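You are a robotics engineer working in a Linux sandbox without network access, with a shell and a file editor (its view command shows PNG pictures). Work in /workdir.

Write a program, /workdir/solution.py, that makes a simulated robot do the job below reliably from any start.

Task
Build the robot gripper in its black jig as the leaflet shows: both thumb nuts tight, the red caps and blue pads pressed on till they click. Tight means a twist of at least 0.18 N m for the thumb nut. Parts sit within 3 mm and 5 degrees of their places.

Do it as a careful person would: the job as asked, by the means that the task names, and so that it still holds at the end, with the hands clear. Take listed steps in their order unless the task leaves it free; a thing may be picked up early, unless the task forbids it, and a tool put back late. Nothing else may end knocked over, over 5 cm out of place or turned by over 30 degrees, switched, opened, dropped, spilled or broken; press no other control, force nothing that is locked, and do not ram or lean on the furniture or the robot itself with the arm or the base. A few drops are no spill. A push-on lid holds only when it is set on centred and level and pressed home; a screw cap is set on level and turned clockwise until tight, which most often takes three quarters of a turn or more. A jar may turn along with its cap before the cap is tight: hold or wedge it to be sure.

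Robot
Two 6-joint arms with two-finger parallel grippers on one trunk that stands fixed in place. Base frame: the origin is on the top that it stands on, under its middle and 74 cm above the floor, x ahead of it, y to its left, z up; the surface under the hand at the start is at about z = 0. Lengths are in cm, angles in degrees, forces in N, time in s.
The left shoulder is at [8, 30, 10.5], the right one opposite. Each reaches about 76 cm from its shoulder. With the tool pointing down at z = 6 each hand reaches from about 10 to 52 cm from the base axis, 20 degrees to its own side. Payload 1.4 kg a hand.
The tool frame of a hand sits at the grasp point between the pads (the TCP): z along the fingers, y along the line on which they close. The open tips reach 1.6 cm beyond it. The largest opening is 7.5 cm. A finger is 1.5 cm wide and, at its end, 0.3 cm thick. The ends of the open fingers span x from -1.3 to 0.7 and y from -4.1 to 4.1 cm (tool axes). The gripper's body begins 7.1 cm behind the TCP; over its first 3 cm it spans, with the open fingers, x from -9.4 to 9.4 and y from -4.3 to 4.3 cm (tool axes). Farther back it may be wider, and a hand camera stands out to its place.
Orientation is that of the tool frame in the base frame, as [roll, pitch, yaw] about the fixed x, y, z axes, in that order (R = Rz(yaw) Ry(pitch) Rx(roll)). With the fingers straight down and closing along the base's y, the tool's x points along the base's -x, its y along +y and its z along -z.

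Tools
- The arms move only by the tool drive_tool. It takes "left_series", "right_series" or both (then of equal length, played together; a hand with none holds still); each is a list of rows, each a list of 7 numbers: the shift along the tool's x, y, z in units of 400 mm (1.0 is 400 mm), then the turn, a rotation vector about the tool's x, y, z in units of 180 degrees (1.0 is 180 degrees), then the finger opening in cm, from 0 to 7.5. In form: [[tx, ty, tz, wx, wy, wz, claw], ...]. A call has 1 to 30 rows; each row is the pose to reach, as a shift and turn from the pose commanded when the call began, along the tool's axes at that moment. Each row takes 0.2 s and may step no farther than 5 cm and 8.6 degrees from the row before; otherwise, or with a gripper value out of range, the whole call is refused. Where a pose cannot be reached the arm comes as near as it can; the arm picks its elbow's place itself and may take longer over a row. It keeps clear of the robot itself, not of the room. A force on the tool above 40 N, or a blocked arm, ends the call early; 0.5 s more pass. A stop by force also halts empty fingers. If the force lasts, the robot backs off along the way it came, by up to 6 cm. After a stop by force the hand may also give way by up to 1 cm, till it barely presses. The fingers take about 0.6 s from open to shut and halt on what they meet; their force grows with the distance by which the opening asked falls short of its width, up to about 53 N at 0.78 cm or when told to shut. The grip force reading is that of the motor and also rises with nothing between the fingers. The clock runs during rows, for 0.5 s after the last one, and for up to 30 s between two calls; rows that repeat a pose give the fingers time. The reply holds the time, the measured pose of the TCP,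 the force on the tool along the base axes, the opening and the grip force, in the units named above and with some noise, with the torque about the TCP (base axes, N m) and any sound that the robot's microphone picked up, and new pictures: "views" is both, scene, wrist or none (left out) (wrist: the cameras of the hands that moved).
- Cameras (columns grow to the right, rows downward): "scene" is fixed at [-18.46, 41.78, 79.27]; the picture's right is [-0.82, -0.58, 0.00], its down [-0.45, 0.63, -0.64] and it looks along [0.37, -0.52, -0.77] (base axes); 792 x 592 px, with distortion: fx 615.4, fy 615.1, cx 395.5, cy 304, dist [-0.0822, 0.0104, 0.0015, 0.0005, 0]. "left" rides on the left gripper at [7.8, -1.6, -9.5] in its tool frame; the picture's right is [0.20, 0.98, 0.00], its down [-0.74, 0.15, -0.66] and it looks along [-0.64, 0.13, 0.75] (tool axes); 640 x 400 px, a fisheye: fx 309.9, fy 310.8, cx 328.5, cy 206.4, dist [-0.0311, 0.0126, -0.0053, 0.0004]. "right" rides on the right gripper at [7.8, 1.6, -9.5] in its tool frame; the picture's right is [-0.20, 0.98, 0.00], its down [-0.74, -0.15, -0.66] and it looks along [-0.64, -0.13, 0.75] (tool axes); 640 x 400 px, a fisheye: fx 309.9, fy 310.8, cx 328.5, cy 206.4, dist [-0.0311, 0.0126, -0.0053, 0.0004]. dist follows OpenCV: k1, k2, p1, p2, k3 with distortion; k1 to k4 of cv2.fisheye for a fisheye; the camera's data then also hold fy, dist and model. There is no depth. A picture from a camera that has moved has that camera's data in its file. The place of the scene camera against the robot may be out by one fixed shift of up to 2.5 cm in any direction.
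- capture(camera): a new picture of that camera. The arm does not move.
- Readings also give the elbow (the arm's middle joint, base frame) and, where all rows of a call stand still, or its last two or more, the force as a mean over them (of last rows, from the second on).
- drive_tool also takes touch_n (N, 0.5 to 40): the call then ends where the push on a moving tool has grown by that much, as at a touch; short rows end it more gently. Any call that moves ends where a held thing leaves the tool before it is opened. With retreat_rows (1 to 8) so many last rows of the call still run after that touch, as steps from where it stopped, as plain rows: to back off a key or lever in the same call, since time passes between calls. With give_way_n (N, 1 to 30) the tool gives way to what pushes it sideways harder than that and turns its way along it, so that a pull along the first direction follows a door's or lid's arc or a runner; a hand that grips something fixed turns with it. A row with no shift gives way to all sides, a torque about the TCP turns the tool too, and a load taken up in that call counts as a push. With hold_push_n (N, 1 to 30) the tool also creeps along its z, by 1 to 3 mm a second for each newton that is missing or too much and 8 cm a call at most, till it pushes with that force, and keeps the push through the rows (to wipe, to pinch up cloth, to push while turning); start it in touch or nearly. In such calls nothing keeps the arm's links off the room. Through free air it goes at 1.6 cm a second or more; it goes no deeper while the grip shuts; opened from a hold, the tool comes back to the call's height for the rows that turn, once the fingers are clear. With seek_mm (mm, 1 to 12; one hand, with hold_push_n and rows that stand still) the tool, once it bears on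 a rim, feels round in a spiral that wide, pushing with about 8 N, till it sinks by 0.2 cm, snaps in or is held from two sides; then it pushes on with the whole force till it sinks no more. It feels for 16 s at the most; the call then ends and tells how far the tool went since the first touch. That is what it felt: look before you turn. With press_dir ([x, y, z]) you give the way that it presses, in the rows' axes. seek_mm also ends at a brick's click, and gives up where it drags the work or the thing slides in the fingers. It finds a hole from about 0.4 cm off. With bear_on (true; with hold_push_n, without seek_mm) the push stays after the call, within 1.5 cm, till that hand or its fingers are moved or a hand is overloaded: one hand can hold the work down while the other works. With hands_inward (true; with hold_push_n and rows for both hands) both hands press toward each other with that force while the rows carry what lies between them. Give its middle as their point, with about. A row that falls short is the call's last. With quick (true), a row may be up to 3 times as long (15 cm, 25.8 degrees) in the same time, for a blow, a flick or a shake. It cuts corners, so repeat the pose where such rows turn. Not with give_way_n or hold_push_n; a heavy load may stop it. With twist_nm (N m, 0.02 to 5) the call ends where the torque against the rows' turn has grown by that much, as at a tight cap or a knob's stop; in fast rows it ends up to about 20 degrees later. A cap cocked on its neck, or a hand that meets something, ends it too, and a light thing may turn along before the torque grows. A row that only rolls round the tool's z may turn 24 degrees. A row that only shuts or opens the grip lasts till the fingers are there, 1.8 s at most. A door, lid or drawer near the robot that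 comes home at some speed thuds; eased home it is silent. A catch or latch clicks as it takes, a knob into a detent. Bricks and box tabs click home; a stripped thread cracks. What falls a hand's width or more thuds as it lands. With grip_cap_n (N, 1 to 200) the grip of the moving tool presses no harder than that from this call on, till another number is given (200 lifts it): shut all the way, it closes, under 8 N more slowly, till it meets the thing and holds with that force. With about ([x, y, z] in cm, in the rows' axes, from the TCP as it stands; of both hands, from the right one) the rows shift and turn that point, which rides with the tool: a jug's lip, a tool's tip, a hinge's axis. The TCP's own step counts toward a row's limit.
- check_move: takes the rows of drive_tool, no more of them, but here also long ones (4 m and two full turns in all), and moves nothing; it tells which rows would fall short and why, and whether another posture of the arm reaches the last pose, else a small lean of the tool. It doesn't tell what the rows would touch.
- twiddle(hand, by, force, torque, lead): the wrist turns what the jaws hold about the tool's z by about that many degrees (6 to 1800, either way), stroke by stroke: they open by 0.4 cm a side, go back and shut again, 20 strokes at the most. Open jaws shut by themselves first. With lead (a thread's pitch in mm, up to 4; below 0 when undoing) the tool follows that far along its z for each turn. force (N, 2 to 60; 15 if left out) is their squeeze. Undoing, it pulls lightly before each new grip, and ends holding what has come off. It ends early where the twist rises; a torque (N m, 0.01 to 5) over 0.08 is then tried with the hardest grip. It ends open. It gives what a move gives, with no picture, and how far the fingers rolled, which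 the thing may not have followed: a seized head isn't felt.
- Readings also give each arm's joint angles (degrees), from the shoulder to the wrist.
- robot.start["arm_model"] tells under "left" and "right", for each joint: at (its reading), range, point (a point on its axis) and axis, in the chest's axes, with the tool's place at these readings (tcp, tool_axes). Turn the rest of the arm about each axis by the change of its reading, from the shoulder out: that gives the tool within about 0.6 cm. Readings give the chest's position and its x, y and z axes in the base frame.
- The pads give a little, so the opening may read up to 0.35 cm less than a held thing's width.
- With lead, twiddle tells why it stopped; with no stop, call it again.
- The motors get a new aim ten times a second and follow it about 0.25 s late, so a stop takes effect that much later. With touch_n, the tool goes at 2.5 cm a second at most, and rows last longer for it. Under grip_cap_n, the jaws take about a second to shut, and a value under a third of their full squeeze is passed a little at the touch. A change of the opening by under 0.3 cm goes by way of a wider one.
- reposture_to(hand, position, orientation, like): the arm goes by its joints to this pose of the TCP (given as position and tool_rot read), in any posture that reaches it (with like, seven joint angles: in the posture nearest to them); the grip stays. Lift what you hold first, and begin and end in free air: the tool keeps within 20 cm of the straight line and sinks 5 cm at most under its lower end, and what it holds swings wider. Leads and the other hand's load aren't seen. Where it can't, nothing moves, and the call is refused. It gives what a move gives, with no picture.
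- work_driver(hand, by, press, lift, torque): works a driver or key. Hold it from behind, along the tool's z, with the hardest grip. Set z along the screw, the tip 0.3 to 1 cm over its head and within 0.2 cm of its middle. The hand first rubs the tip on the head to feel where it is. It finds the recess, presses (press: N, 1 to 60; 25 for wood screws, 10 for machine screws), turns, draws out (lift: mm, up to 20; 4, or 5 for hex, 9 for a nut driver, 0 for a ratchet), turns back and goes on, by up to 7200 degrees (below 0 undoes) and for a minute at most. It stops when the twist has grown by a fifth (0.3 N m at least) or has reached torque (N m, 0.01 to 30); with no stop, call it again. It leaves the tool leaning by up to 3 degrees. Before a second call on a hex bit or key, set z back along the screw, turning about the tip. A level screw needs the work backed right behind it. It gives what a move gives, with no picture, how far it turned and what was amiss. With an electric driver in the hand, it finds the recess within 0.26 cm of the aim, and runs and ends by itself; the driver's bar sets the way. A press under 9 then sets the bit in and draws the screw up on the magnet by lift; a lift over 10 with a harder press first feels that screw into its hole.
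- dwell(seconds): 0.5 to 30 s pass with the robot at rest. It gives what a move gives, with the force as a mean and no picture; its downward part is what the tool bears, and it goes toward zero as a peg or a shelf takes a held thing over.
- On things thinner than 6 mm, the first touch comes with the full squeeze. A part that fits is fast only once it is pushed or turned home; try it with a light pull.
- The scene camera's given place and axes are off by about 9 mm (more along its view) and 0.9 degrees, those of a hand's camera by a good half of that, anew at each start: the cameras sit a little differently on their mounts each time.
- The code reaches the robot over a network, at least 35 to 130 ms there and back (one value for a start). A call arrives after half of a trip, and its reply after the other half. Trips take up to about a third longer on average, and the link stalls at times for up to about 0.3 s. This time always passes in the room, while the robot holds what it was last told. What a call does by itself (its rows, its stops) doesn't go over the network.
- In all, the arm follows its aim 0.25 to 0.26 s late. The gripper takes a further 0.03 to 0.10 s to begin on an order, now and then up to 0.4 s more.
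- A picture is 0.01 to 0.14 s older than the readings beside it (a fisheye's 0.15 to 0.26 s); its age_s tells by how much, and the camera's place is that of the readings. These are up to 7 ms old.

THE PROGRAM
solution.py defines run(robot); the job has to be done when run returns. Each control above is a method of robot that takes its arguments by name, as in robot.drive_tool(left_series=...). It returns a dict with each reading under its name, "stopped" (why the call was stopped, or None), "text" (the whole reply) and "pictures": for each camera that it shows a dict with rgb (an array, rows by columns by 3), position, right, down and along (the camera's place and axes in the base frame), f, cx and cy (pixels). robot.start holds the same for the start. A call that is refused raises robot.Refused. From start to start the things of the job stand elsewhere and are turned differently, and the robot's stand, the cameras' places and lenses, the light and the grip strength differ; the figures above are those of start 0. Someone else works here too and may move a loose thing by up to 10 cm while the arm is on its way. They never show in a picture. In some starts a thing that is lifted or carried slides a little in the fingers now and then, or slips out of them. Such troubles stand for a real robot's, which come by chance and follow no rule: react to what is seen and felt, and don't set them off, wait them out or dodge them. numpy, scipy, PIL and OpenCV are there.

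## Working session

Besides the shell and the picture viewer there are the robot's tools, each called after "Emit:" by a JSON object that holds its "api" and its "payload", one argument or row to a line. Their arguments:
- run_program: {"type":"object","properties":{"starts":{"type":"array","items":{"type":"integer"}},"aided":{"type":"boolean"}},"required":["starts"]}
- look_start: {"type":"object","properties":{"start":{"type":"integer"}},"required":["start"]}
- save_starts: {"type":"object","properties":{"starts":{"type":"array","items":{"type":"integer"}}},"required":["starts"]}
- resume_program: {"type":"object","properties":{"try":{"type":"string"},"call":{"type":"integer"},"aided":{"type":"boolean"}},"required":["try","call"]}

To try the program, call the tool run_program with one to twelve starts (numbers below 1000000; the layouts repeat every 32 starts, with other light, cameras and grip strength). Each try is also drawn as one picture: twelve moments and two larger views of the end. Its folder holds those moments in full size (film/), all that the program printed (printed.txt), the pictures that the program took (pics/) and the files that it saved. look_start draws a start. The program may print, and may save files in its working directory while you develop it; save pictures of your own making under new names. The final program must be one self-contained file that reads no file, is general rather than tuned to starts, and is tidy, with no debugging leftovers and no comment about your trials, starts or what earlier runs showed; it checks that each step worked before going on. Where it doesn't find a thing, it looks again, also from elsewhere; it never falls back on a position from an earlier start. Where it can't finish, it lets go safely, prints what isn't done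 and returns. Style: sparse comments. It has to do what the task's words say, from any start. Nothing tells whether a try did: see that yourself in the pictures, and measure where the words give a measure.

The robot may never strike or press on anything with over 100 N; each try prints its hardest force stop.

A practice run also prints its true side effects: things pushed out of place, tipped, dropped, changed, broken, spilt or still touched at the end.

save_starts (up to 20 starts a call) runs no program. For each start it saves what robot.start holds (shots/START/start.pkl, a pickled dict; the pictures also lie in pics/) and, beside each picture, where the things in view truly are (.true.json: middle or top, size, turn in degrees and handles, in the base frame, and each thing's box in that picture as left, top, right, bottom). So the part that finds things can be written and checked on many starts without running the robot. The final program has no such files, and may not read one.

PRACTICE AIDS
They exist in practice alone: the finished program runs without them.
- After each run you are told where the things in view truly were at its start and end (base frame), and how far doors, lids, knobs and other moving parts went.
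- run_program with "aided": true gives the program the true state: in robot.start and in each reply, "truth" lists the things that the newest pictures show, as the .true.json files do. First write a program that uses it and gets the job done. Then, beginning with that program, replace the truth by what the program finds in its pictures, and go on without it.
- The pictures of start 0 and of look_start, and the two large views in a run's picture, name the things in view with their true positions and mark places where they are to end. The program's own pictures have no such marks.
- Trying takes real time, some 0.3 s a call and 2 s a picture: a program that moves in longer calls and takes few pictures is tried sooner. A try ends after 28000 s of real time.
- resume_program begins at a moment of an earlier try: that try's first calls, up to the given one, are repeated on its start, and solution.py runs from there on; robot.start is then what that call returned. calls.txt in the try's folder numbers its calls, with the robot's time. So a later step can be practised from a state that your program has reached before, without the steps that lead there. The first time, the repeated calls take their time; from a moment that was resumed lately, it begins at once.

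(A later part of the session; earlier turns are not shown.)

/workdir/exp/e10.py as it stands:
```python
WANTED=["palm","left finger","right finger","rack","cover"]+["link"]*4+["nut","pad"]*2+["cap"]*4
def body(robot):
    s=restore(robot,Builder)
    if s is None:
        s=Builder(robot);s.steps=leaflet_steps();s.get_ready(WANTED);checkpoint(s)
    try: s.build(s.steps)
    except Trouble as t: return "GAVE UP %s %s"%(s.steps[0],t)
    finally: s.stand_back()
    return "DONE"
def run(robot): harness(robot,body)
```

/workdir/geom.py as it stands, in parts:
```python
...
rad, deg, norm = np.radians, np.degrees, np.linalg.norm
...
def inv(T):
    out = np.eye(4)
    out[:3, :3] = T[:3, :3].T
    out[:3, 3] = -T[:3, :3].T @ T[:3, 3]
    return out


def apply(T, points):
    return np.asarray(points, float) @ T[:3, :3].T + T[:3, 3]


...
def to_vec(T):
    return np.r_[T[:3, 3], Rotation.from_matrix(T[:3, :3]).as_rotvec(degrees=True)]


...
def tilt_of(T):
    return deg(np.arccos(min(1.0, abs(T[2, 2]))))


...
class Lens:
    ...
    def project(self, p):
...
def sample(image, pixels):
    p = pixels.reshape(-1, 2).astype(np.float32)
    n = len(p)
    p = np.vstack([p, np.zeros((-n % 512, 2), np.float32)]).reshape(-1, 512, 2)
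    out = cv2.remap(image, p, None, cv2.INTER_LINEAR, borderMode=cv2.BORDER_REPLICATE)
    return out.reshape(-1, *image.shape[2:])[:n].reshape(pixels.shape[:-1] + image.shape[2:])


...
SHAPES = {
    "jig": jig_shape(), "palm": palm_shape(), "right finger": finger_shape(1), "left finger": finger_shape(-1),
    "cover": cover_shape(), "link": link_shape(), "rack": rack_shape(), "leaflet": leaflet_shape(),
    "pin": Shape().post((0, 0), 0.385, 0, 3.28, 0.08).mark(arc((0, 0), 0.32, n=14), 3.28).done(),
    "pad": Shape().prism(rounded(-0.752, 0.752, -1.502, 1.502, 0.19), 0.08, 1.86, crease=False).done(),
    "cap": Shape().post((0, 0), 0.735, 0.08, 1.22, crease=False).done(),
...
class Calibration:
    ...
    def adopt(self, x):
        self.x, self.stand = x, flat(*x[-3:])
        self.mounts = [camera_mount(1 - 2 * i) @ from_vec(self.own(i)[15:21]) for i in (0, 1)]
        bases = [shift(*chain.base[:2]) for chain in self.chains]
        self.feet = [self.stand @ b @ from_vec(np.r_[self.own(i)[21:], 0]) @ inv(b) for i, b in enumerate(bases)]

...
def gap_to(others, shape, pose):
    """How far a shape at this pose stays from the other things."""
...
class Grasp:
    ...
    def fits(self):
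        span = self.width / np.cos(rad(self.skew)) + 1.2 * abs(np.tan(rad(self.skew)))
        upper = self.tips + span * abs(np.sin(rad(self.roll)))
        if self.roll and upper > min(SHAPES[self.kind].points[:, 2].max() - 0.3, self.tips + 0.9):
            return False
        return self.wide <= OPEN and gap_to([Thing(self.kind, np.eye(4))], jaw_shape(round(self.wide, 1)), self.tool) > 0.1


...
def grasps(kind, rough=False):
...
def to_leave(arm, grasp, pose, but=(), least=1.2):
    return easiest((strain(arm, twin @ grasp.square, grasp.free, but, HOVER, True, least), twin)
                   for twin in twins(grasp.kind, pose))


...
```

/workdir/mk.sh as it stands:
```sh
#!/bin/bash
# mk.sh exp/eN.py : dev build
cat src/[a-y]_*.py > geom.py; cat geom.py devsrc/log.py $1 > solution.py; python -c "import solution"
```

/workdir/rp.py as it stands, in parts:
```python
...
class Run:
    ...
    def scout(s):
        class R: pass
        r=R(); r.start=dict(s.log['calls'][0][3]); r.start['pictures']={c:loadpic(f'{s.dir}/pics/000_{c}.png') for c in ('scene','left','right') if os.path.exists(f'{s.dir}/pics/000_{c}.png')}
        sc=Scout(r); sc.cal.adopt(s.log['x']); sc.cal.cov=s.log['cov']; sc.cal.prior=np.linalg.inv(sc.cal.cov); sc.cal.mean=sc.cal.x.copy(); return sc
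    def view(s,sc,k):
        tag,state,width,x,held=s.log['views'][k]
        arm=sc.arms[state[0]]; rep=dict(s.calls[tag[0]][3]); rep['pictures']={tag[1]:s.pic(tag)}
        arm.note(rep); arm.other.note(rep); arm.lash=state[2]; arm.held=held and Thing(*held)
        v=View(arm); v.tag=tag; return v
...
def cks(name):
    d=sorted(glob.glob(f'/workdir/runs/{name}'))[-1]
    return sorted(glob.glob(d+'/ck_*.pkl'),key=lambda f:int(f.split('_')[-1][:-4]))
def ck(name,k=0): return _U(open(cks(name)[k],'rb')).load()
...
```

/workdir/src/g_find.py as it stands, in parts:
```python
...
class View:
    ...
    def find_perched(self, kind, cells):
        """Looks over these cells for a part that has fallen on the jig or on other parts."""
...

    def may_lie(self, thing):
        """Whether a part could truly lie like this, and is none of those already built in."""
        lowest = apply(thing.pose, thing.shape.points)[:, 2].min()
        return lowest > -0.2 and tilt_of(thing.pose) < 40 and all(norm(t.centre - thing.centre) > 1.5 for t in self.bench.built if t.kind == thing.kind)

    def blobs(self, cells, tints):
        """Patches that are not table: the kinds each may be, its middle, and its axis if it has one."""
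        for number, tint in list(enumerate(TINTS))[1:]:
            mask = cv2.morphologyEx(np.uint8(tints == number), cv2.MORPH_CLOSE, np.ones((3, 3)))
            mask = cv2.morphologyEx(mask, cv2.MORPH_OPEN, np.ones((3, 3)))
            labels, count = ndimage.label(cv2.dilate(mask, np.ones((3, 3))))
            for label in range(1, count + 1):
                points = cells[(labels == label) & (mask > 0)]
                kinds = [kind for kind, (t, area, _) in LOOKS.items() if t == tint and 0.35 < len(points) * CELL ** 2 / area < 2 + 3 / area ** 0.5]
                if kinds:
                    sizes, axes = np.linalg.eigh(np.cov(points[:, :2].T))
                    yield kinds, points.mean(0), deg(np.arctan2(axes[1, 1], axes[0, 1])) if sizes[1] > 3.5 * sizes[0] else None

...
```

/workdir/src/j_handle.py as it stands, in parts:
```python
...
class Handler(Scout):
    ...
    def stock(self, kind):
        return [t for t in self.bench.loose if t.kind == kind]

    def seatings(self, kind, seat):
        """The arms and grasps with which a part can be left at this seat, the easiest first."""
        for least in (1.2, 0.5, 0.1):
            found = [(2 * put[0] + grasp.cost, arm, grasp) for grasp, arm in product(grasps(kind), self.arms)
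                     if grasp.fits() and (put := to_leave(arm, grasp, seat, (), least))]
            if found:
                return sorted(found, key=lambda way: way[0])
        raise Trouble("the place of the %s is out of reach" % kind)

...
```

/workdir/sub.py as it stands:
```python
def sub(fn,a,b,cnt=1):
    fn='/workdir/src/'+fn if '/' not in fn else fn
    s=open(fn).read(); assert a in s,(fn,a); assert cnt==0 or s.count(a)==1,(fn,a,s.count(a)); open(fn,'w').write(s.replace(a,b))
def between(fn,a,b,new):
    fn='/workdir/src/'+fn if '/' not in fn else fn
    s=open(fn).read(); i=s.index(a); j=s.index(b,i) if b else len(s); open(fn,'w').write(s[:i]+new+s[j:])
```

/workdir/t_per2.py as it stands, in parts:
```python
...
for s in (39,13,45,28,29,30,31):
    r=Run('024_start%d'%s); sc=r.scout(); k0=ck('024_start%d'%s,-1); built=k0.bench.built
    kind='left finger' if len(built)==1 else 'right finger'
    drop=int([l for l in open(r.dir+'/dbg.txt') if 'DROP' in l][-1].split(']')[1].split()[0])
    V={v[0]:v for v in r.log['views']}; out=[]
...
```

```bash
cd /workdir && cat > /tmp/ed.py <<'EOF'
from sub import *
between('src/g_find.py','    def may_lie(self, thing):','    def blobs(self','''    def may_lie(self, thing):
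        """Whether a part could truly lie like this, rather than being a pattern of the jig or of the parts in it."""
        built, light = self.bench.built, self.picture.colour[..., 0]
        middles = apply(inv(self.camera) @ thing.pose, [corners.mean(0) for corners in thing.shape.corners])
        return (np.median(sample(light, self.picture.lens.project(middles))) > 0.25 * np.percentile(light, 70)
                and apply(thing.pose, thing.shape.points)[:, 2].min() > -0.2 and tilt_of(thing.pose) < 40
                and gap_to(built, thing.shape, thing.pose) > -0.35
                and all(norm(t.centre - thing.centre) > 1.5 for t in built if t.kind == thing.kind))

''')
sub('src/j_handle.py','''        for least in (1.2, 0.5, 0.1):
            found = [(2 * put[0] + grasp.cost, arm, grasp) for grasp, arm in product(grasps(kind), self.arms)
                     if grasp.fits() and (put := to_leave(arm, grasp, seat, (), least))]''','''        fallen = [t for t in self.stock(kind) if t.perched]
        for least in (1.2, 0.5, 0.1):
            found = [(2 * put[0] + grasp.cost, arm, grasp) for grasp, arm in product(grasps(kind), self.arms)
                     if grasp.fits() and (put := to_leave(arm, grasp, seat, fallen, least))]''')
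EOF
cat sub.py; python /tmp/ed.py; sed -n '/def may_lie/,/def blobs/p' src/g_find.py; ./mk.sh exp/e10.py; cat > t_per3.py <<'EOF'
from rp import *
from multiprocessing import Pool
def job(s):
    out=[]
    r=Run('024_start%d'%s); sc=r.scout(); sc.bench.leaflet.pose=r.log['leaflet']; sc.bench.leaflet.shape=SHAPES['leaflet']
    K=[(int(f.split('_')[-1][:-4]),i) for i,f in enumerate(cks('024_start%d'%s))]
    drops=[(int(l.split(']')[1].split()[0]),l.split('[')[0].replace('DROP','').strip(),np.array(l.split('[')[1].split(']')[0].split(),float)) for l in open(r.dir+'/dbg.txt') if 'DROP' in l]
    cells=np.array([(x,y,0.) for x in range(-12,13,3) for y in range(-12,13,3)])
    for n,kind,P in drops:
        if 'finger' not in kind: continue
        sc.bench.built=ck('024_start%d'%s,max(i for c,i in K if c<=n)).bench.built
        ks=[k for k,v in enumerate(r.log['views']) if v[0][0]>n][:2]
        for k in ks:
            if r.log['views'][k][4]: continue
            sc.bench.loose[:]=[]; sc.cal.adopt(r.log['views'][k][3]); view=r.view(sc,k); view.find_perched(kind,cells)
            F=sorted((t for t in view.all_fits if t and t.perched and t.quality>0.44),key=lambda t:-t.quality); shown=[]
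            for t in F:
                if all(norm(t.centre-u.centre)>1 for u in shown):
                    shown.append(t); light=view.picture.colour[...,0]
                    m=apply(inv(view.camera)@t.pose,[c.mean(0) for c in t.shape.corners])
                    out.append('%d %d %s drop%s q%.2f %s light %.2f gap %.2f %s'%(s,n,kind[0],P[:2].round(),t.quality,to_vec(t.pose).round(1),np.median(sample(light,view.picture.lens.project(m)))/np.percentile(light,70),gap_to(sc.bench.built,t.shape,t.pose),view.may_lie(t)))
    return out
with Pool(4) as p:
    for o in p.map(job,(7,39,13,45,28,29,30,31)): print('\n'.join(o))
EOF
nproc; export OPENBLAS_NUM_THREADS=1; time python t_per3.py
```

```text
def sub(fn,a,b,cnt=1):
    fn='/workdir/src/'+fn if '/' not in fn else fn
    s=open(fn).read(); assert a in s,(fn,a); assert cnt==0 or s.count(a)==1,(fn,a,s.count(a)); open(fn,'w').write(s.replace(a,b))
def between(fn,a,b,new):
    fn='/workdir/src/'+fn if '/' not in fn else fn
    s=open(fn).read(); i=s.index(a); j=s.index(b,i) if b else len(s); open(fn,'w').write(s[:i]+new+s[j:])
    def may_lie(self, thing):
        """Whether a part could truly lie like this, rather than being a pattern of the jig or of the parts in it."""
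        built, light = self.bench.built, self.picture.colour[..., 0]
        middles = apply(inv(self.camera) @ thing.pose, [corners.mean(0) for corners in thing.shape.corners])
        return (np.median(sample(light, self.picture.lens.project(middles))) > 0.25 * np.percentile(light, 70)
                and apply(thing.pose, thing.shape.points)[:, 2].min() > -0.2 and tilt_of(thing.pose) < 40
                and gap_to(built, thing.shape, thing.pose) > -0.35
                and all(norm(t.centre - thing.centre) > 1.5 for t in built if t.kind == thing.kind))

    def blobs(self, cells, tints):
2
7 158 l drop[-2. -0.] q0.59 [-2.3 -0.5  1.2 -0.9 -0.1 -1. ] light 0.53 gap 0.71 True
7 158 l drop[-2. -0.] q0.59 [-2.2 -0.3  0.9 -0.1 -1.2 -1.9] light 0.60 gap 0.96 True
7 171 l drop[-8. -2.] q0.59 [ -9.3  -1.5   0.8  -0.2 -12.    8.5] light 0.37 gap 2.63 True
7 171 l drop[-8. -2.] q0.44 [-3.5  1.3  0.7  3.4 -6.6  2.2] light 0.16 gap 2.45 False
7 209 r drop[-1. -0.] q0.51 [-3.8  1.6  0.8 -0.1  0.3  0. ] light 0.43 gap -0.60 False
7 209 r drop[-1. -0.] q0.56 [ -2.5   1.9   2.   -0.8  20.9 -33.1] light 0.52 gap -0.01 True
7 209 r drop[-1. -0.] q0.45 [-4.1  1.7  1.1  0.8  3.9 -0.3] light 0.50 gap -0.63 False
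7 222 r drop[8. 3.] q0.48 [ -1.1   4.3   0.9   2.    1.  -45.6] light 0.41 gap 0.93 True
7 222 r drop[8. 3.] q0.59 [ -1.    4.4   0.8   1.   -0.3 -45.7] light 0.52 gap 0.97 True
7 222 r drop[8. 3.] q0.48 [3.8 1.7 1.2 1.3 6.3 0.2] light 0.27 gap 3.01 True
7 222 r drop[8. 3.] q0.46 [ 3.8  1.8  2.1 16.7 10.4 -1.4] light 0.36 gap 2.88 True
39 188 l drop[-6. -4.] q0.57 [-7.4 -4.3  0.9  0.2  0.3 40.5] light 0.40 gap 0.75 True
39 188 l drop[-6. -4.] q0.46 [-7.6 -5.4  1.8 -0.9 -3.8 37.6] light 0.40 gap 0.95 True
39 188 l drop[-6. -4.] q0.62 [-7.3 -4.3  0.9  0.7 -1.4 40.8] light 0.54 gap 0.70 True
39 188 l drop[-6. -4.] q0.44 [-3.8  1.   0.7  3.7  1.8  1. ] light 0.15 gap 2.24 False
39 199 l drop[-9.  5.] q0.46 [-4.   1.3  0.4  7.   5.2 -1.2] light 0.18 gap 2.51 False
13 122 l drop[ 4. -4.] q0.61 [  4.4  -3.5   2.4 -12.5   6.5  26.9] light 0.56 gap -0.03 True
13 122 l drop[ 4. -4.] q0.64 [  4.4  -3.6   2.4 -12.9   6.3  26.8] light 0.59 gap -0.07 True
13 137 l drop[-4. -2.] q0.58 [ -3.6  -1.4   1.8 -10.2   5.5  53.7] light 0.49 gap -0.07 True
13 137 l drop[-4. -2.] q0.66 [ -3.6  -1.6   1.8 -10.9   5.8  53.7] light 0.56 gap -0.02 True
13 196 r drop[9. 5.] q0.45 [ 11.2   4.7   1.1  -0.5   4.8 -33.2] light 0.61 gap 8.24 True
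13 196 r drop[9. 5.] q0.49 [3.9 0.8 1.  2.  3.3 2.3] light 0.26 gap 2.39 True
13 229 r drop[ 9. -1.] q0.47 [3.9 1.3 0.9 3.  3.3 1. ] light 0.24 gap 2.69 False
13 229 r drop[ 9. -1.] q0.45 [-3.8  1.8  0.8  1.8 -0.5 -0.7] light 0.24 gap -0.61 False
45 121 l drop[-0. -1.] q0.60 [ -0.1  -1.3   0.9  -0.5  -0.7 -22.9] light 0.59 gap 1.03 True
45 121 l drop[-0. -1.] q0.49 [ -0.6  -2.    2.1  -3.7  -1.8 -23.9] light 0.58 gap 0.29 True
45 121 l drop[-0. -1.] q0.65 [ -0.1  -1.2   0.9  -0.4  -2.  -22.8] light 0.60 gap 1.11 True
45 121 l drop[-0. -1.] q0.45 [-3.8  1.8 -0.4  7.8  3.2 -0.4] light 0.25 gap 2.87 False
45 130 l drop[-12.  -2.] q0.48 [-10.7  -1.3  -0.   -8.    0.9  15.7] light 0.39 gap 3.59 False
28 91 l drop[-9.  7.] q0.49 [-3.9  1.1  0.9  2.2 -0.6  0.2] light 0.20 gap 2.39 False
28 111 l drop[-7. -5.] q0.61 [ -8.8  -5.3   0.9   3.7 -10.  -28.1] light 0.56 gap 1.07 True
28 111 l drop[-7. -5.] q0.60 [ -8.8  -5.5   1.    3.1 -11.  -28. ] light 0.48 gap 0.96 True
29 161 l drop[-8. 10.] q0.58 [-10.5   7.1   0.6  28.6   3.8 -12.4] light 0.72 gap 6.74 True
29 161 l drop[-8. 10.] q0.44 [-3.9  1.2  0.7  2.4 -8.5 -1.5] light 0.21 gap 2.69 False
30 100 l drop[-10.   4.] q0.51 [ -9.6   4.    0.9   1.4   0.6 -64.6] light 0.56 gap 7.29 True
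30 100 l drop[-10.   4.] q0.56 [ -9.6   4.1   0.8   0.7   0.1 -65.1] light 0.41 gap 7.40 True
30 114 l drop[-1.  2.] q0.58 [-3.2  3.7  1.6 -4.9 -8.2 14.3] light 0.52 gap 4.02 True
30 114 l drop[-1.  2.] q0.47 [-3.6  1.3  1.2 12.4  1.  -0.8] light 0.42 gap 2.37 True
30 188 r drop[-2.  7.] q0.50 [ -2.    7.8   0.8   0.1   0.1 -12.2] light 0.48 gap 0.05 True
30 188 r drop[-2.  7.] q0.46 [ 3.6  1.1  0.5  6.7 -0.2 -1. ] light 0.20 gap 2.20 False
30 188 r drop[-2.  7.] q0.58 [ -2.    8.    0.8   0.5   0.1 -12.6] light 0.33 gap -0.00 True
31 119 l drop[-2. -3.] q0.58 [  0.3  -0.7   0.9   8.    1.4 -32.9] light 0.32 gap 1.32 True
31 119 l drop[-2. -3.] q0.49 [ -0.   -1.8   1.8   5.    1.9 -27.9] light 0.38 gap 0.39 True
31 119 l drop[-2. -3.] q0.63 [  0.2  -0.9   0.9   8.1   1.7 -33.1] light 0.51 gap 1.15 True
real	3m47.511s
user	7m17.447s
sys	0m0.436s
```

```bash
cd /workdir && sed -i 's/> 0.25 \* np.percentile(light, 70)/> 0.3 * np.percentile(light, 70)/' src/g_find.py && ./mk.sh exp/e10.py && ls -d runs/018* | tr '\n' ' '
```

```text
runs/018_start10 runs/018_start13 runs/018_start14 runs/018_start16 runs/018_start17 runs/018_start18 runs/018_start19 runs/018_start21 runs/018_start22 runs/018_start25 runs/018_start26 runs/018_start27 
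```

Emit:
{"api": "run_program", "payload": {
  "starts": [263,267,269,271,284,285,286,287,261,270,273,277]
}}

```text
start 263: the program ran to its end; ended at 1533 s after 866 calls; force stops 0; side effects: none; picture: runs/025_start263/film.png
truly, at the start (base frame, cm): gripper palm middle [7.6, -12.8, 2.1], turned 79.0 degrees; left gripper finger middle [56.5, 4.3, 1.7], turned -101.0 degrees; right gripper finger middle [38.4, -18.4, 1.7], turned -45.0 degrees; pivot pin middle [37.2, -45.1, 2.1], turned -91.0 degrees; finger link middle [15.8, -68.7, 0.5], turned -70.0 degrees; pivot pin middle [37.2, -48.7, 2.1], turned -91.0 degrees; finger link middle [21.9, -49.0, 0.5], turned 91.0 degrees; pivot pin middle [37.2, -52.3, 2.1], turned -91.0 degrees; finger link middle [31.6, -68.7, 0.5], turned -27.0 degrees; pivot pin middle [37.1, -55.9, 2.1], turned -91.0 degrees; finger link middle [12.5, -36.6, 0.5], turned 83.0 degrees; palm cover middle [25.7, 6.9, 0.4], turned 22.0 degrees; thumb nut middle [41.6, -7.8, 0.8], turned 41.0 degrees; finger pad middle [60.2, -59.5, 1.0], turned 68.0 degrees; pin cap middle [48.4, -54.0, 0.7], turned 53.0 degrees; pin cap middle [47.6, -57.7, 0.7], turned 41.0 degrees
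truly, at the end (base frame, cm): gripper palm middle [27.2, -34.0, 2.9], turned -91.0 degrees; left gripper finger middle [37.7, -28.7, 2.5], turned -91.0 degrees; right gripper finger middle [37.7, -39.3, 2.5], turned -91.0 degrees; pivot pin middle [29.1, -35.6, 2.8], turned -106.0 degrees; finger link middle [32.0, -31.3, 2.7], turned -70.0 degrees; pivot pin middle [29.1, -32.4, 2.8], turned -105.0 degrees; finger link middle [32.0, -36.7, 2.7], turned 71.0 degrees; pivot pin middle [27.8, -38.7, 2.8], turned 121.0 degrees; finger link middle [30.8, -39.8, 2.7], turned -109.0 degrees; pivot pin middle [27.9, -29.3, 2.8], turned -90.0 degrees; finger link middle [30.8, -28.2, 2.7], turned 110.0 degrees; palm cover middle [27.6, -34.0, 3.6], turned -91.0 degrees; thumb nut middle [26.2, -36.9, 4.7], turned 82.0 degrees; finger pad middle [40.9, -30.3, 2.4], turned 89.0 degrees; pin cap middle [33.8, -27.1, 3.9], turned 113.0 degrees; pin cap middle [33.7, -40.8, 3.9], turned 71.0 degrees
DONE mem 222 calls 866 cpu 90 real 2514 sim 1533.4

start 267: the program ran to its end; ended at 1390 s after 772 calls; force stops 0; side effects: none; picture: runs/025_start267/film.png
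truly, at the start (base frame, cm): gripper palm middle [29.4, 5.1, 2.1], turned 16.0 degrees; left gripper finger middle [44.6, 34.3, 1.7], turned 119.0 degrees; right gripper finger middle [42.3, 7.0, 1.7], turned -169.0 degrees; pivot pin middle [34.1, -20.9, 2.1], turned -122.0 degrees; finger link middle [43.9, -27.2, 0.5], turned -92.0 degrees; pivot pin middle [32.2, -24.0, 2.1], turned -122.0 degrees; finger link middle [46.4, -15.9, 0.5], turned -15.0 degrees; pivot pin middle [30.3, -27.0, 2.1], turned -122.0 degrees; finger link middle [22.1, -47.9, 0.5], turned -157.0 degrees; pivot pin middle [28.4, -30.1, 2.1], turned -122.0 degrees; finger link middle [6.3, -11.8, 0.5], turned 48.0 degrees; palm cover middle [5.6, 14.9, 0.4], turned -72.0 degrees; thumb nut middle [41.9, 18.8, 0.8], turned 156.0 degrees; finger pad middle [24.2, -35.6, 1.0], turned -18.0 degrees; pin cap middle [15.0, -39.3, 0.7], turned 16.0 degrees; pin cap middle [40.4, -47.1, 0.7], turned 154.0 degrees
truly, at the end (base frame, cm): gripper palm middle [27.2, -9.0, 2.9], turned -91.0 degrees; left gripper finger middle [37.7, -3.7, 2.5], turned -90.0 degrees; right gripper finger middle [37.7, -14.3, 2.5], turned -90.0 degrees; pivot pin middle [28.0, -4.3, 2.8], turned -103.0 degrees; finger link middle [32.0, -6.3, 2.7], turned -70.0 degrees; pivot pin middle [27.9, -13.7, 2.8], turned -100.0 degrees; finger link middle [30.8, -14.8, 2.7], turned -109.0 degrees; pivot pin middle [29.1, -7.4, 2.8], turned -105.0 degrees; finger link middle [32.0, -11.7, 2.7], turned -110.0 degrees; pivot pin middle [29.1, -10.6, 2.8], turned -128.0 degrees; finger link middle [30.9, -3.2, 2.7], turned -69.0 degrees; palm cover middle [27.6, -9.1, 3.6], turned -91.0 degrees; thumb nut middle [26.2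, -11.9, 4.7], turned 61.0 degrees; finger pad middle [40.9, -5.3, 2.4], turned 90.0 degrees; pin cap middle [33.8, -2.1, 3.9], turned 151.0 degrees; pin cap middle [35.0, -12.7, 3.9], turned -145.0 degrees
DONE mem 233 calls 772 cpu 61 real 2236 sim 1389.5

start 269: the program ran to its end; ended at 1533 s after 795 calls; force stops 0; side effects: none; picture: runs/025_start269/film.png
truly, at the start (base frame, cm): gripper palm middle [18.4, 1.5, 2.1], turned -168.0 degrees; left gripper finger middle [22.4, 12.9, 1.7], turned -80.0 degrees; right gripper finger middle [36.5, 5.0, 1.7], turned 149.0 degrees; pivot pin middle [38.7, -28.3, 2.1], turned -99.0 degrees; finger link middle [20.3, -18.6, 0.5], turned 21.0 degrees; pivot pin middle [38.1, -31.9, 2.1], turned -99.0 degrees; finger link middle [29.2, -42.3, 0.5], turned 161.0 degrees; pivot pin middle [37.5, -35.4, 2.1], turned -99.0 degrees; finger link middle [44.2, -43.5, 0.5], turned -15.0 degrees; pivot pin middle [37.0, -39.0, 2.1], turned -99.0 degrees; finger link middle [49.3, -16.1, 0.5], turned 14.0 degrees; palm cover middle [54.1, 16.4, 0.4], turned 34.0 degrees; thumb nut middle [36.8, 30.2, 0.8], turned 117.0 degrees; finger pad middle [44.0, -25.0, 1.0], turned 82.0 degrees; pin cap middle [44.8, -13.4, 0.7], turned -168.0 degrees; pin cap middle [24.5, -47.7, 0.7], turned 1.0 degrees
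truly, at the end (base frame, cm): gripper palm middle [27.2, -14.0, 2.9], turned -91.0 degrees; left gripper finger middle [37.7, -8.7, 2.5], turned -90.0 degrees; right gripper finger middle [37.7, -19.3, 2.5], turned -90.0 degrees; pivot pin middle [28.0, -9.3, 2.8], turned 3.0 degrees; finger link middle [30.8, -19.8, 2.7], turned -109.0 degrees; finger link middle [32.0, -16.7, 2.7], turned -109.0 degrees; pivot pin middle [29.1, -12.5, 2.8], turned -31.0 degrees; finger link middle [32.0, -11.4, 2.7], turned -69.0 degrees; pivot pin middle [29.1, -15.7, 2.8], turned -43.0 degrees; finger link middle [30.9, -8.2, 2.7], turned -69.0 degrees; palm cover middle [27.6, -14.1, 3.6], turned -91.0 degrees; thumb nut middle [26.2, -11.1, 4.7], turned 46.0 degrees; finger pad middle [40.9, -10.3, 2.4], turned -91.0 degrees; pin cap middle [33.8, -20.8, 3.9], turned 117.0 degrees; pin cap middle [35.0, -17.7, 3.9], turned 46.0 degrees; thumb nut middle [26.2, -16.9, 4.7], turned -84.0 degrees
DONE mem 269 calls 795 cpu 71 real 2379 sim 1532.6

start 271: the program ran to its end; ended at 1382 s after 726 calls; force stops 0; side effects: none; picture: runs/025_start271/film.png
truly, at the start (base frame, cm): gripper palm middle [38.8, 33.4, 2.1], turned -104.0 degrees; left gripper finger middle [56.7, 37.1, 1.7], turned -174.0 degrees; right gripper finger middle [16.7, 0.4, 1.7], turned -87.0 degrees; pivot pin middle [40.7, -9.9, 2.1], turned -121.0 degrees; finger link middle [22.9, -8.7, 0.5], turned 106.0 degrees; pivot pin middle [38.8, -12.9, 2.1], turned -121.0 degrees; finger link middle [34.5, -36.3, 0.5], turned -65.0 degrees; pivot pin middle [37.0, -16.0, 2.1], turned -121.0 degrees; finger link middle [17.2, -21.5, 0.5], turned 138.0 degrees; pivot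 pin middle [35.1, -19.1, 2.1], turned -121.0 degrees; finger link middle [27.2, -20.6, 0.5], turned -89.0 degrees; palm cover middle [22.8, 25.9, 0.4], turned 92.0 degrees; thumb nut middle [19.0, 43.0, 0.8], turned 149.0 degrees; finger pad middle [28.1, -29.2, 1.0], turned -94.0 degrees; pin cap middle [51.7, -25.4, 0.7], turned 117.0 degrees; pin cap middle [24.6, -15.1, 0.7], turned -89.0 degrees
truly, at the end (base frame, cm): gripper palm middle [27.2, 6.0, 2.9], turned -90.0 degrees; left gripper finger middle [37.7, 11.2, 2.5], turned -91.0 degrees; right gripper finger middle [37.7, 0.8, 2.5], turned -90.0 degrees; pivot pin middle [28.0, 10.7, 2.8], turned -88.0 degrees; finger link middle [32.0, 8.7, 2.7], turned -70.0 degrees; pivot pin middle [27.9, 1.3, 2.8], turned -90.0 degrees; finger link middle [30.8, 0.2, 2.7], turned -109.0 degrees; pivot pin middle [29.1, 7.6, 2.8], turned 120.0 degrees; finger link middle [30.9, 11.8, 2.7], turned -70.0 degrees; pivot pin middle [29.1, 4.4, 2.8], turned 76.0 degrees; finger link middle [32.0, 3.4, 2.7], turned 70.0 degrees; palm cover middle [27.6, 6.0, 3.6], turned -91.0 degrees; thumb nut middle [26.2, 8.9, 4.7], turned -115.0 degrees; finger pad middle [40.9, 2.3, 2.4], turned -90.0 degrees; pin cap middle [33.8, 12.9, 3.9], turned 162.0 degrees; pin cap middle [35.0, 2.3, 3.9], turned 106.0 degrees
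DONE mem 241 calls 726 cpu 64 real 2278 sim 1381.6

start 284: the program ran to its end; ended at 1251 s after 666 calls; force stops 0; side effects: none; picture: runs/025_start284/film.png
truly, at the start (base frame, cm): gripper palm middle [9.2, 11.1, 2.1], turned 138.0 degrees; left gripper finger middle [26.8, 12.0, 1.7], turned -152.0 degrees; right gripper finger middle [39.9, 24.7, 1.7], turned -8.0 degrees; pivot pin middle [40.4, -20.2, 2.1], turned -94.0 degrees; finger link middle [34.1, -24.2, 0.5], turned 12.0 degrees; pivot pin middle [40.1, -23.8, 2.1], turned -94.0 degrees; finger link middle [33.7, -47.3, 0.5], turned 88.0 degrees; pivot pin middle [39.9, -27.4, 2.1], turned -94.0 degrees; finger link middle [48.2, -18.3, 0.5], turned -19.0 degrees; pivot pin middle [39.6, -30.9, 2.1], turned -94.0 degrees; finger link middle [43.2, -40.1, 0.5], turned -31.0 degrees; palm cover middle [24.3, 28.1, 0.4], turned -52.0 degrees; thumb nut middle [46.9, 14.9, 0.8], turned -86.0 degrees; finger pad middle [20.6, -2.3, 1.0], turned 25.0 degrees; pin cap middle [17.7, -15.2, 0.7], turned 44.0 degrees; pin cap middle [19.9, -8.7, 0.7], turned -91.0 degrees
truly, at the end (base frame, cm): gripper palm middle [27.2, -4.0, 2.9], turned -90.0 degrees; left gripper finger middle [37.7, 1.3, 2.5], turned -90.0 degrees; right gripper finger middle [37.7, -9.2, 2.5], turned -90.0 degrees; pivot pin middle [28.0, 0.7, 2.8], turned 103.0 degrees; finger link middle [32.0, -6.6, 2.7], turned 70.0 degrees; finger link middle [32.0, -1.3, 2.7], turned 110.0 degrees; pivot pin middle [29.1, -2.4, 2.8], turned -31.0 degrees; finger link middle [30.8, 1.7, 2.7], turned -70.0 degrees; pivot pin middle [29.1, -5.6, 2.8], turned -48.0 degrees; finger link middle [30.8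, -9.7, 2.7], turned 71.0 degrees; palm cover middle [27.7, -4.0, 3.6], turned -91.0 degrees; thumb nut middle [26.2, -6.9, 4.7], turned 32.0 degrees; finger pad middle [40.9, -0.3, 2.4], turned 89.0 degrees; pin cap middle [33.8, -10.8, 3.9], turned -15.0 degrees; pin cap middle [33.8, 2.8, 3.9], turned -77.0 degrees; thumb nut middle [26.2, -1.1, 4.7], turned 176.0 degrees
DONE mem 259 calls 666 cpu 69 real 2168 sim 1251.3

start 285: the program ran to its end; ended at 1404 s after 788 calls; force stops 0; side effects: none; picture: runs/025_start285/film.png
truly, at the start (base frame, cm): gripper palm middle [32.8, 28.5, 2.1], turned -114.0 degrees; left gripper finger middle [55.7, 38.5, 1.7], turned 119.0 degrees; right gripper finger middle [44.5, 19.1, 1.7], turned 44.0 degrees; pivot pin middle [39.5, -6.1, 2.1], turned -102.0 degrees; finger link middle [23.3, -24.2, 0.5], turned -163.0 degrees; pivot pin middle [38.7, -9.6, 2.1], turned -102.0 degrees; finger link middle [26.6, -10.6, 0.5], turned 63.0 degrees; pivot pin middle [37.9, -13.2, 2.1], turned -102.0 degrees; finger link middle [46.9, -6.6, 0.5], turned -3.0 degrees; pivot pin middle [37.2, -16.7, 2.1], turned -102.0 degrees; finger link middle [32.5, -35.3, 0.5], turned -35.0 degrees; palm cover middle [16.7, 48.7, 0.4], turned -147.0 degrees; thumb nut middle [16.3, 23.5, 0.8], turned 47.0 degrees; finger pad middle [13.4, 8.2, 1.0], turned -173.0 degrees; pin cap middle [44.7, -18.4, 0.7], turned 179.0 degrees; pin cap middle [9.3, -14.1, 0.7], turned 19.0 degrees
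truly, at the end (base frame, cm): gripper palm middle [27.2, 6.0, 2.9], turned -91.0 degrees; left gripper finger middle [37.7, 11.3, 2.5], turned -90.0 degrees; right gripper finger middle [37.7, 0.7, 2.5], turned -91.0 degrees; pivot pin middle [27.9, 10.7, 2.8], turned -76.0 degrees; finger link middle [32.0, 8.7, 2.7], turned 110.0 degrees; pivot pin middle [27.9, 1.4, 2.8], turned 75.0 degrees; finger link middle [32.0, 3.4, 2.7], turned -110.0 degrees; finger link middle [30.8, 11.8, 2.7], turned -70.0 degrees; pivot pin middle [29.1, 4.4, 2.8], turned -77.0 degrees; finger link middle [30.8, 0.3, 2.7], turned 70.0 degrees; palm cover middle [27.6, 6.0, 3.6], turned -90.0 degrees; thumb nut middle [26.2, 8.9, 4.7], turned 54.0 degrees; finger pad middle [40.9, 2.2, 2.4], turned -91.0 degrees; pin cap middle [33.7, -0.8, 3.9], turned -1.0 degrees; pin cap middle [35.0, 9.7, 3.9], turned -132.0 degrees; thumb nut middle [26.2, 3.1, 4.7], turned -87.0 degrees
DONE mem 286 calls 788 cpu 68 real 2245 sim 1404.3

start 286: the program ran to its end; ended at 1321 s after 733 calls; force stops 0; side effects: none; picture: runs/025_start286/film.png
truly, at the start (base frame, cm): gripper palm middle [13.5, -1.2, 2.1], turned -106.0 degrees; left gripper finger middle [24.8, 8.3, 1.7], turned 174.0 degrees; right gripper finger middle [57.1, 14.9, 1.7], turned 167.0 degrees; pivot pin middle [41.0, -26.7, 2.1], turned -106.0 degrees; finger link middle [18.2, -18.0, 0.5], turned -76.0 degrees; pivot pin middle [40.0, -30.2, 2.1], turned -106.0 degrees; finger link middle [15.9, -30.7, 0.5], turned -140.0 degrees; pivot pin middle [39.0, -33.6, 2.1], turned -106.0 degrees; finger link middle [42.9, -47.5, 0.5], turned 43.0 degrees; pivot pin middle [38.0, -37.1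, 2.1], turned -106.0 degrees; finger link middle [26.5, -36.6, 0.5], turned 32.0 degrees; palm cover middle [17.0, 19.9, 0.4], turned -159.0 degrees; thumb nut middle [38.9, 13.2, 0.8], turned -78.0 degrees; finger pad middle [51.6, -49.0, 1.0], turned -5.0 degrees; pin cap middle [28.2, -49.0, 0.7], turned 142.0 degrees; pin cap middle [26.1, 0.6, 0.7], turned 135.0 degrees
truly, at the end (base frame, cm): gripper palm middle [27.2, -14.0, 2.9], turned -91.0 degrees; left gripper finger middle [37.7, -8.7, 2.5], turned -90.0 degrees; right gripper finger middle [37.7, -19.3, 2.5], turned -91.0 degrees; pivot pin middle [28.0, -9.3, 2.8], turned -54.0 degrees; finger link middle [32.0, -11.3, 2.7], turned -70.0 degrees; finger link middle [30.8, -8.3, 2.7], turned -70.0 degrees; pivot pin middle [29.1, -12.4, 2.8], turned -35.0 degrees; finger link middle [30.8, -19.7, 2.7], turned 71.0 degrees; pivot pin middle [29.1, -15.6, 2.8], turned -55.0 degrees; finger link middle [32.1, -16.6, 2.7], turned 70.0 degrees; palm cover middle [27.6, -14.0, 3.6], turned -91.0 degrees; thumb nut middle [26.2, -16.9, 4.7], turned -142.0 degrees; finger pad middle [40.9, -10.2, 2.4], turned -90.0 degrees; pin cap middle [34.9, -17.7, 3.9], turned -159.0 degrees; pin cap middle [33.7, -7.2, 3.9], turned 105.0 degrees; thumb nut middle [26.2, -11.1, 4.7], turned -176.0 degrees
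DONE mem 211 calls 733 cpu 58 real 2210 sim 1321.0

start 287: the program ran to its end; ended at 1366 s after 763 calls; force stops 0; side effects: none; picture: runs/025_start287/film.png
truly, at the start (base frame, cm): gripper palm middle [21.5, 23.3, 2.1], turned -172.0 degrees; left gripper finger middle [39.9, 22.3, 1.7], turned -167.0 degrees; right gripper finger middle [44.3, 45.9, 1.7], turned -157.0 degrees; pivot pin middle [40.9, -9.2, 2.1], turned -107.0 degrees; finger link middle [30.0, -9.6, 0.5], turned -60.0 degrees; pivot pin middle [39.8, -12.6, 2.1], turned -107.0 degrees; finger link middle [41.3, -36.9, 0.5], turned 114.0 degrees; pivot pin middle [38.7, -16.1, 2.1], turned -107.0 degrees; finger link middle [19.6, -14.1, 0.5], turned -158.0 degrees; pivot pin middle [37.7, -19.5, 2.1], turned -107.0 degrees; finger link middle [55.0, -24.1, 0.5], turned -45.0 degrees; palm cover middle [17.5, 39.6, 0.4], turned -93.0 degrees; thumb nut middle [34.6, 48.2, 0.8], turned 166.0 degrees; finger pad middle [55.1, -11.9, 1.0], turned -81.0 degrees; pin cap middle [46.4, 4.7, 0.7], turned -81.0 degrees; pin cap middle [31.3, -29.9, 0.7], turned 42.0 degrees
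truly, at the end (base frame, cm): gripper palm middle [27.2, 6.0, 2.9], turned -91.0 degrees; left gripper finger middle [37.7, 11.3, 2.5], turned -90.0 degrees; right gripper finger middle [37.7, 0.7, 2.5], turned -90.0 degrees; pivot pin middle [28.0, 10.7, 2.8], turned -76.0 degrees; finger link middle [32.0, 8.7, 2.7], turned 109.0 degrees; pivot pin middle [27.9, 1.3, 2.8], turned -76.0 degrees; finger link middle [30.8, 0.2, 2.7], turned -110.0 degrees; pivot pin middle [29.1, 7.6, 2.8], turned -77.0 degrees; finger link middle [32.0, 3.3, 2.7], turned -110.0 degrees; pivot pin middle [29.1, 4.4, 2.8], turned -76.0 degrees; finger link middle [30.8, 11.8, 2.7], turned -70.0 degrees; palm cover middle [27.6, 6.0, 3.6], turned -91.0 degrees; thumb nut middle [26.2, 8.9, 4.7], turned -107.0 degrees; finger pad middle [40.9, 9.7, 2.4], turned -90.0 degrees; pin cap middle [34.9, 2.2, 3.9], turned 114.0 degrees; pin cap middle [33.7, -0.9, 3.9], turned 72.0 degrees
DONE mem 233 calls 763 cpu 64 real 2206 sim 1366.1

start 261: the program ran to its end; ended at 1289 s after 705 calls; force stops 0; side effects: none; picture: runs/025_start261/film.png
truly, at the start (base frame, cm): gripper palm middle [15.1, -8.2, 2.1], turned -157.0 degrees; left gripper finger middle [35.6, 11.1, 1.7], turned -50.0 degrees; right gripper finger middle [56.1, 9.5, 1.7], turned 136.0 degrees; pivot pin middle [37.2, -41.7, 2.1], turned -94.0 degrees; finger link middle [16.8, -23.3, 0.5], turned 158.0 degrees; pivot pin middle [37.0, -45.3, 2.1], turned -94.0 degrees; finger link middle [26.4, -36.5, 0.5], turned -48.0 degrees; pivot pin middle [36.8, -48.9, 2.1], turned -94.0 degrees; finger link middle [53.3, -58.9, 0.5], turned 85.0 degrees; pivot pin middle [36.5, -52.5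, 2.1], turned -94.0 degrees; finger link middle [14.5, -54.9, 0.5], turned 58.0 degrees; palm cover middle [15.0, 12.0, 0.4], turned -68.0 degrees; thumb nut middle [48.1, -6.2, 0.8], turned 139.0 degrees; finger pad middle [17.0, -44.9, 1.0], turned -131.0 degrees; pin cap middle [37.8, -36.0, 0.7], turned 7.0 degrees; pin cap middle [48.6, -44.2, 0.7], turned -110.0 degrees
truly, at the end (base frame, cm): gripper palm middle [27.2, -24.0, 2.9], turned -91.0 degrees; left gripper finger middle [37.7, -18.7, 2.5], turned -90.0 degrees; right gripper finger middle [37.7, -29.3, 2.5], turned -90.0 degrees; pivot pin middle [29.1, -25.7, 2.8], turned 88.0 degrees; finger link middle [30.9, -18.3, 2.7], turned 110.0 degrees; finger link middle [32.1, -21.4, 2.7], turned -70.0 degrees; finger link middle [30.8, -29.8, 2.7], turned 71.0 degrees; finger link middle [32.0, -26.7, 2.7], turned 71.0 degrees; palm cover middle [27.6, -24.1, 3.6], turned -91.0 degrees; thumb nut middle [26.2, -21.1, 4.7], turned 11.0 degrees; finger pad middle [40.9, -20.3, 2.4], turned -90.0 degrees; pin cap middle [35.0, -27.7, 3.9], turned -141.0 degrees; pin cap middle [33.8, -17.2, 3.9], turned 145.0 degrees; thumb nut middle [26.2, -26.9, 4.7], turned 101.0 degrees; finger pad middle [40.9, -27.7, 2.4], turned -90.0 degrees; pin cap middle [35.0, -20.3, 3.9], turned -177.0 degrees
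DONE mem 189 calls 705 cpu 54 real 2069 sim 1288.8

start 270: the program ran to its end; ended at 1291 s after 703 calls; force stops 0; side effects: none; picture: runs/025_start270/film.png
truly, at the start (base frame, cm): gripper palm middle [18.7, 20.7, 2.1], turned -179.0 degrees; left gripper finger middle [50.2, 36.9, 1.7], turned 173.0 degrees; right gripper finger middle [35.5, 22.8, 1.7], turned -174.0 degrees; pivot pin middle [37.4, -6.4, 2.1], turned -73.0 degrees; finger link middle [14.3, -1.0, 0.5], turned -151.0 degrees; pivot pin middle [38.4, -9.9, 2.1], turned -73.0 degrees; finger link middle [23.8, -5.0, 0.5], turned -95.0 degrees; pivot pin middle [39.5, -13.3, 2.1], turned -73.0 degrees; finger link middle [28.0, -36.6, 0.5], turned 167.0 degrees; pivot pin middle [40.5, -16.8, 2.1], turned -73.0 degrees; finger link middle [47.8, -34.6, 0.5], turned -131.0 degrees; palm cover middle [30.0, 47.2, 0.4], turned 10.0 degrees; thumb nut middle [21.3, 34.9, 0.8], turned -72.0 degrees; finger pad middle [47.0, -19.1, 1.0], turned -27.0 degrees; pin cap middle [35.0, -38.4, 0.7], turned -69.0 degrees; pin cap middle [29.2, -28.6, 0.7], turned 146.0 degrees
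truly, at the end (base frame, cm): gripper palm middle [27.2, 6.0, 2.9], turned -91.0 degrees; left gripper finger middle [37.7, 11.3, 2.5], turned -90.0 degrees; right gripper finger middle [37.7, 0.7, 2.5], turned -91.0 degrees; pivot pin middle [29.1, 4.4, 2.8], turned -76.0 degrees; finger link middle [32.0, 3.4, 2.7], turned -110.0 degrees; pivot pin middle [27.9, 10.7, 2.8], turned -46.0 degrees; finger link middle [30.8, 11.7, 2.7], turned -70.0 degrees; pivot pin middle [27.9, 1.3, 2.8], turned -46.0 degrees; finger link middle [30.8, 0.3, 2.7], turned -109.0 degrees; finger link middle [32.0, 8.6, 2.7], turned -70.0 degrees; palm cover middle [27.6, 6.0, 3.6], turned -91.0 degrees; thumb nut middle [26.2, 3.1, 4.7], turned -111.0 degrees; finger pad middle [40.9, 9.7, 2.4], turned -90.0 degrees; pin cap middle [35.0, 2.3, 3.9], turned -170.0 degrees; thumb nut middle [26.2, 8.9, 4.7], turned -16.0 degrees; finger pad middle [40.9, 2.3, 2.4], turned -90.0 degrees
DONE mem 234 calls 703 cpu 72 real 2024 sim 1290.7

start 273: the program ran to its end; ended at 1320 s after 727 calls; force stops 0; side effects: none; picture: runs/025_start273/film.png
truly, at the start (base frame, cm): gripper palm middle [15.2, 6.6, 2.1], turned -49.0 degrees; left gripper finger middle [36.0, 0.4, 1.7], turned -89.0 degrees; right gripper finger middle [33.4, -9.2, 1.7], turned -160.0 degrees; pivot pin middle [39.7, -35.7, 2.1], turned -78.0 degrees; finger link middle [13.6, -14.3, 0.5], turned 72.0 degrees; pivot pin middle [40.4, -39.3, 2.1], turned -78.0 degrees; finger link middle [17.4, -27.9, 0.5], turned 147.0 degrees; pivot pin middle [41.2, -42.8, 2.1], turned -78.0 degrees; pivot pin middle [41.9, -46.3, 2.1], turned -78.0 degrees; finger link middle [23.5, -55.0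, 0.5], turned -61.0 degrees; palm cover middle [37.2, 9.3, 0.4], turned -12.0 degrees; thumb nut middle [51.9, 2.7, 0.8], turned 64.0 degrees; finger pad middle [39.4, -54.5, 1.0], turned 85.0 degrees; pin cap middle [35.0, -49.8, 0.7], turned -67.0 degrees; pin cap middle [21.1, -48.8, 0.7], turned -149.0 degrees; thumb nut middle [48.0, -18.6, 0.8], turned 177.0 degrees
truly, at the end (base frame, cm): gripper palm middle [27.2, -24.0, 2.9], turned -90.0 degrees; left gripper finger middle [37.7, -18.7, 2.5], turned -90.0 degrees; right gripper finger middle [37.7, -29.3, 2.5], turned -90.0 degrees; pivot pin middle [29.1, -25.7, 2.8], turned -11.0 degrees; finger link middle [32.0, -21.3, 2.7], turned 110.0 degrees; pivot pin middle [29.1, -22.4, 2.8], turned 166.0 degrees; finger link middle [30.8, -18.3, 2.7], turned 111.0 degrees; finger link middle [30.8, -29.8, 2.7], turned -110.0 degrees; pivot pin middle [27.9, -19.3, 2.8], turned 54.0 degrees; finger link middle [32.0, -26.7, 2.7], turned 70.0 degrees; palm cover middle [27.6, -24.0, 3.6], turned -91.0 degrees; thumb nut middle [26.2, -21.1, 4.7], turned -105.0 degrees; finger pad middle [40.9, -27.7, 2.4], turned 89.0 degrees; pin cap middle [33.8, -30.9, 3.9], turned -37.0 degrees; pin cap middle [34.9, -27.8, 3.9], turned -119.0 degrees; thumb nut middle [26.2, -26.9, 4.7], turned 9.0 degrees
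DONE mem 212 calls 727 cpu 59 real 2324 sim 1319.7

start 277: the program ran to its end; ended at 1477 s after 786 calls; force stops 0; side effects: none; picture: runs/025_start277/film.png
truly, at the start (base frame, cm): gripper palm middle [11.3, 8.5, 2.1], turned -1.0 degrees; left gripper finger middle [47.2, 25.8, 1.7], turned 81.0 degrees; right gripper finger middle [34.1, 12.2, 1.7], turned 67.0 degrees; pivot pin middle [42.9, -19.3, 2.1], turned -112.0 degrees; finger link middle [32.4, -19.7, 0.5], turned -8.0 degrees; pivot pin middle [41.5, -22.7, 2.1], turned -112.0 degrees; finger link middle [13.2, -6.8, 0.5], turned 118.0 degrees; pivot pin middle [40.1, -26.0, 2.1], turned -112.0 degrees; finger link middle [24.9, -24.3, 0.5], turned -140.0 degrees; pivot pin middle [38.8, -29.3, 2.1], turned -112.0 degrees; finger link middle [31.5, -42.2, 0.5], turned -37.0 degrees; palm cover middle [25.8, 28.3, 0.4], turned 2.0 degrees; thumb nut middle [39.8, 32.9, 0.8], turned -132.0 degrees; finger pad middle [11.9, -15.0, 1.0], turned 31.0 degrees; pin cap middle [21.5, -34.8, 0.7], turned 171.0 degrees; pin cap middle [45.9, 4.1, 0.7], turned -100.0 degrees
truly, at the end (base frame, cm): gripper palm middle [27.2, -4.0, 2.9], turned -90.0 degrees; left gripper finger middle [37.7, 1.2, 2.5], turned -91.0 degrees; right gripper finger middle [37.7, -9.3, 2.5], turned -90.0 degrees; pivot pin middle [28.0, 0.7, 2.8], turned 91.0 degrees; finger link middle [32.0, -6.6, 2.7], turned -110.0 degrees; pivot pin middle [27.9, -8.7, 2.8], turned 104.0 degrees; finger link middle [30.8, 1.8, 2.7], turned 110.0 degrees; pivot pin middle [29.1, -2.4, 2.8], turned 121.0 degrees; finger link middle [32.0, -1.3, 2.7], turned -70.0 degrees; pivot pin middle [29.1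, -5.6, 2.8], turned 104.0 degrees; finger link middle [30.8, -9.7, 2.7], turned -110.0 degrees; palm cover middle [27.6, -3.9, 3.6], turned -91.0 degrees; thumb nut middle [26.2, -6.9, 4.7], turned 119.0 degrees; finger pad middle [40.9, -0.4, 2.4], turned -91.0 degrees; pin cap middle [35.0, -7.7, 3.9], turned 52.0 degrees; pin cap middle [33.8, 2.9, 3.9], turned -56.0 degrees
DONE mem 260 calls 786 cpu 67 real 2364 sim 1476.6
```

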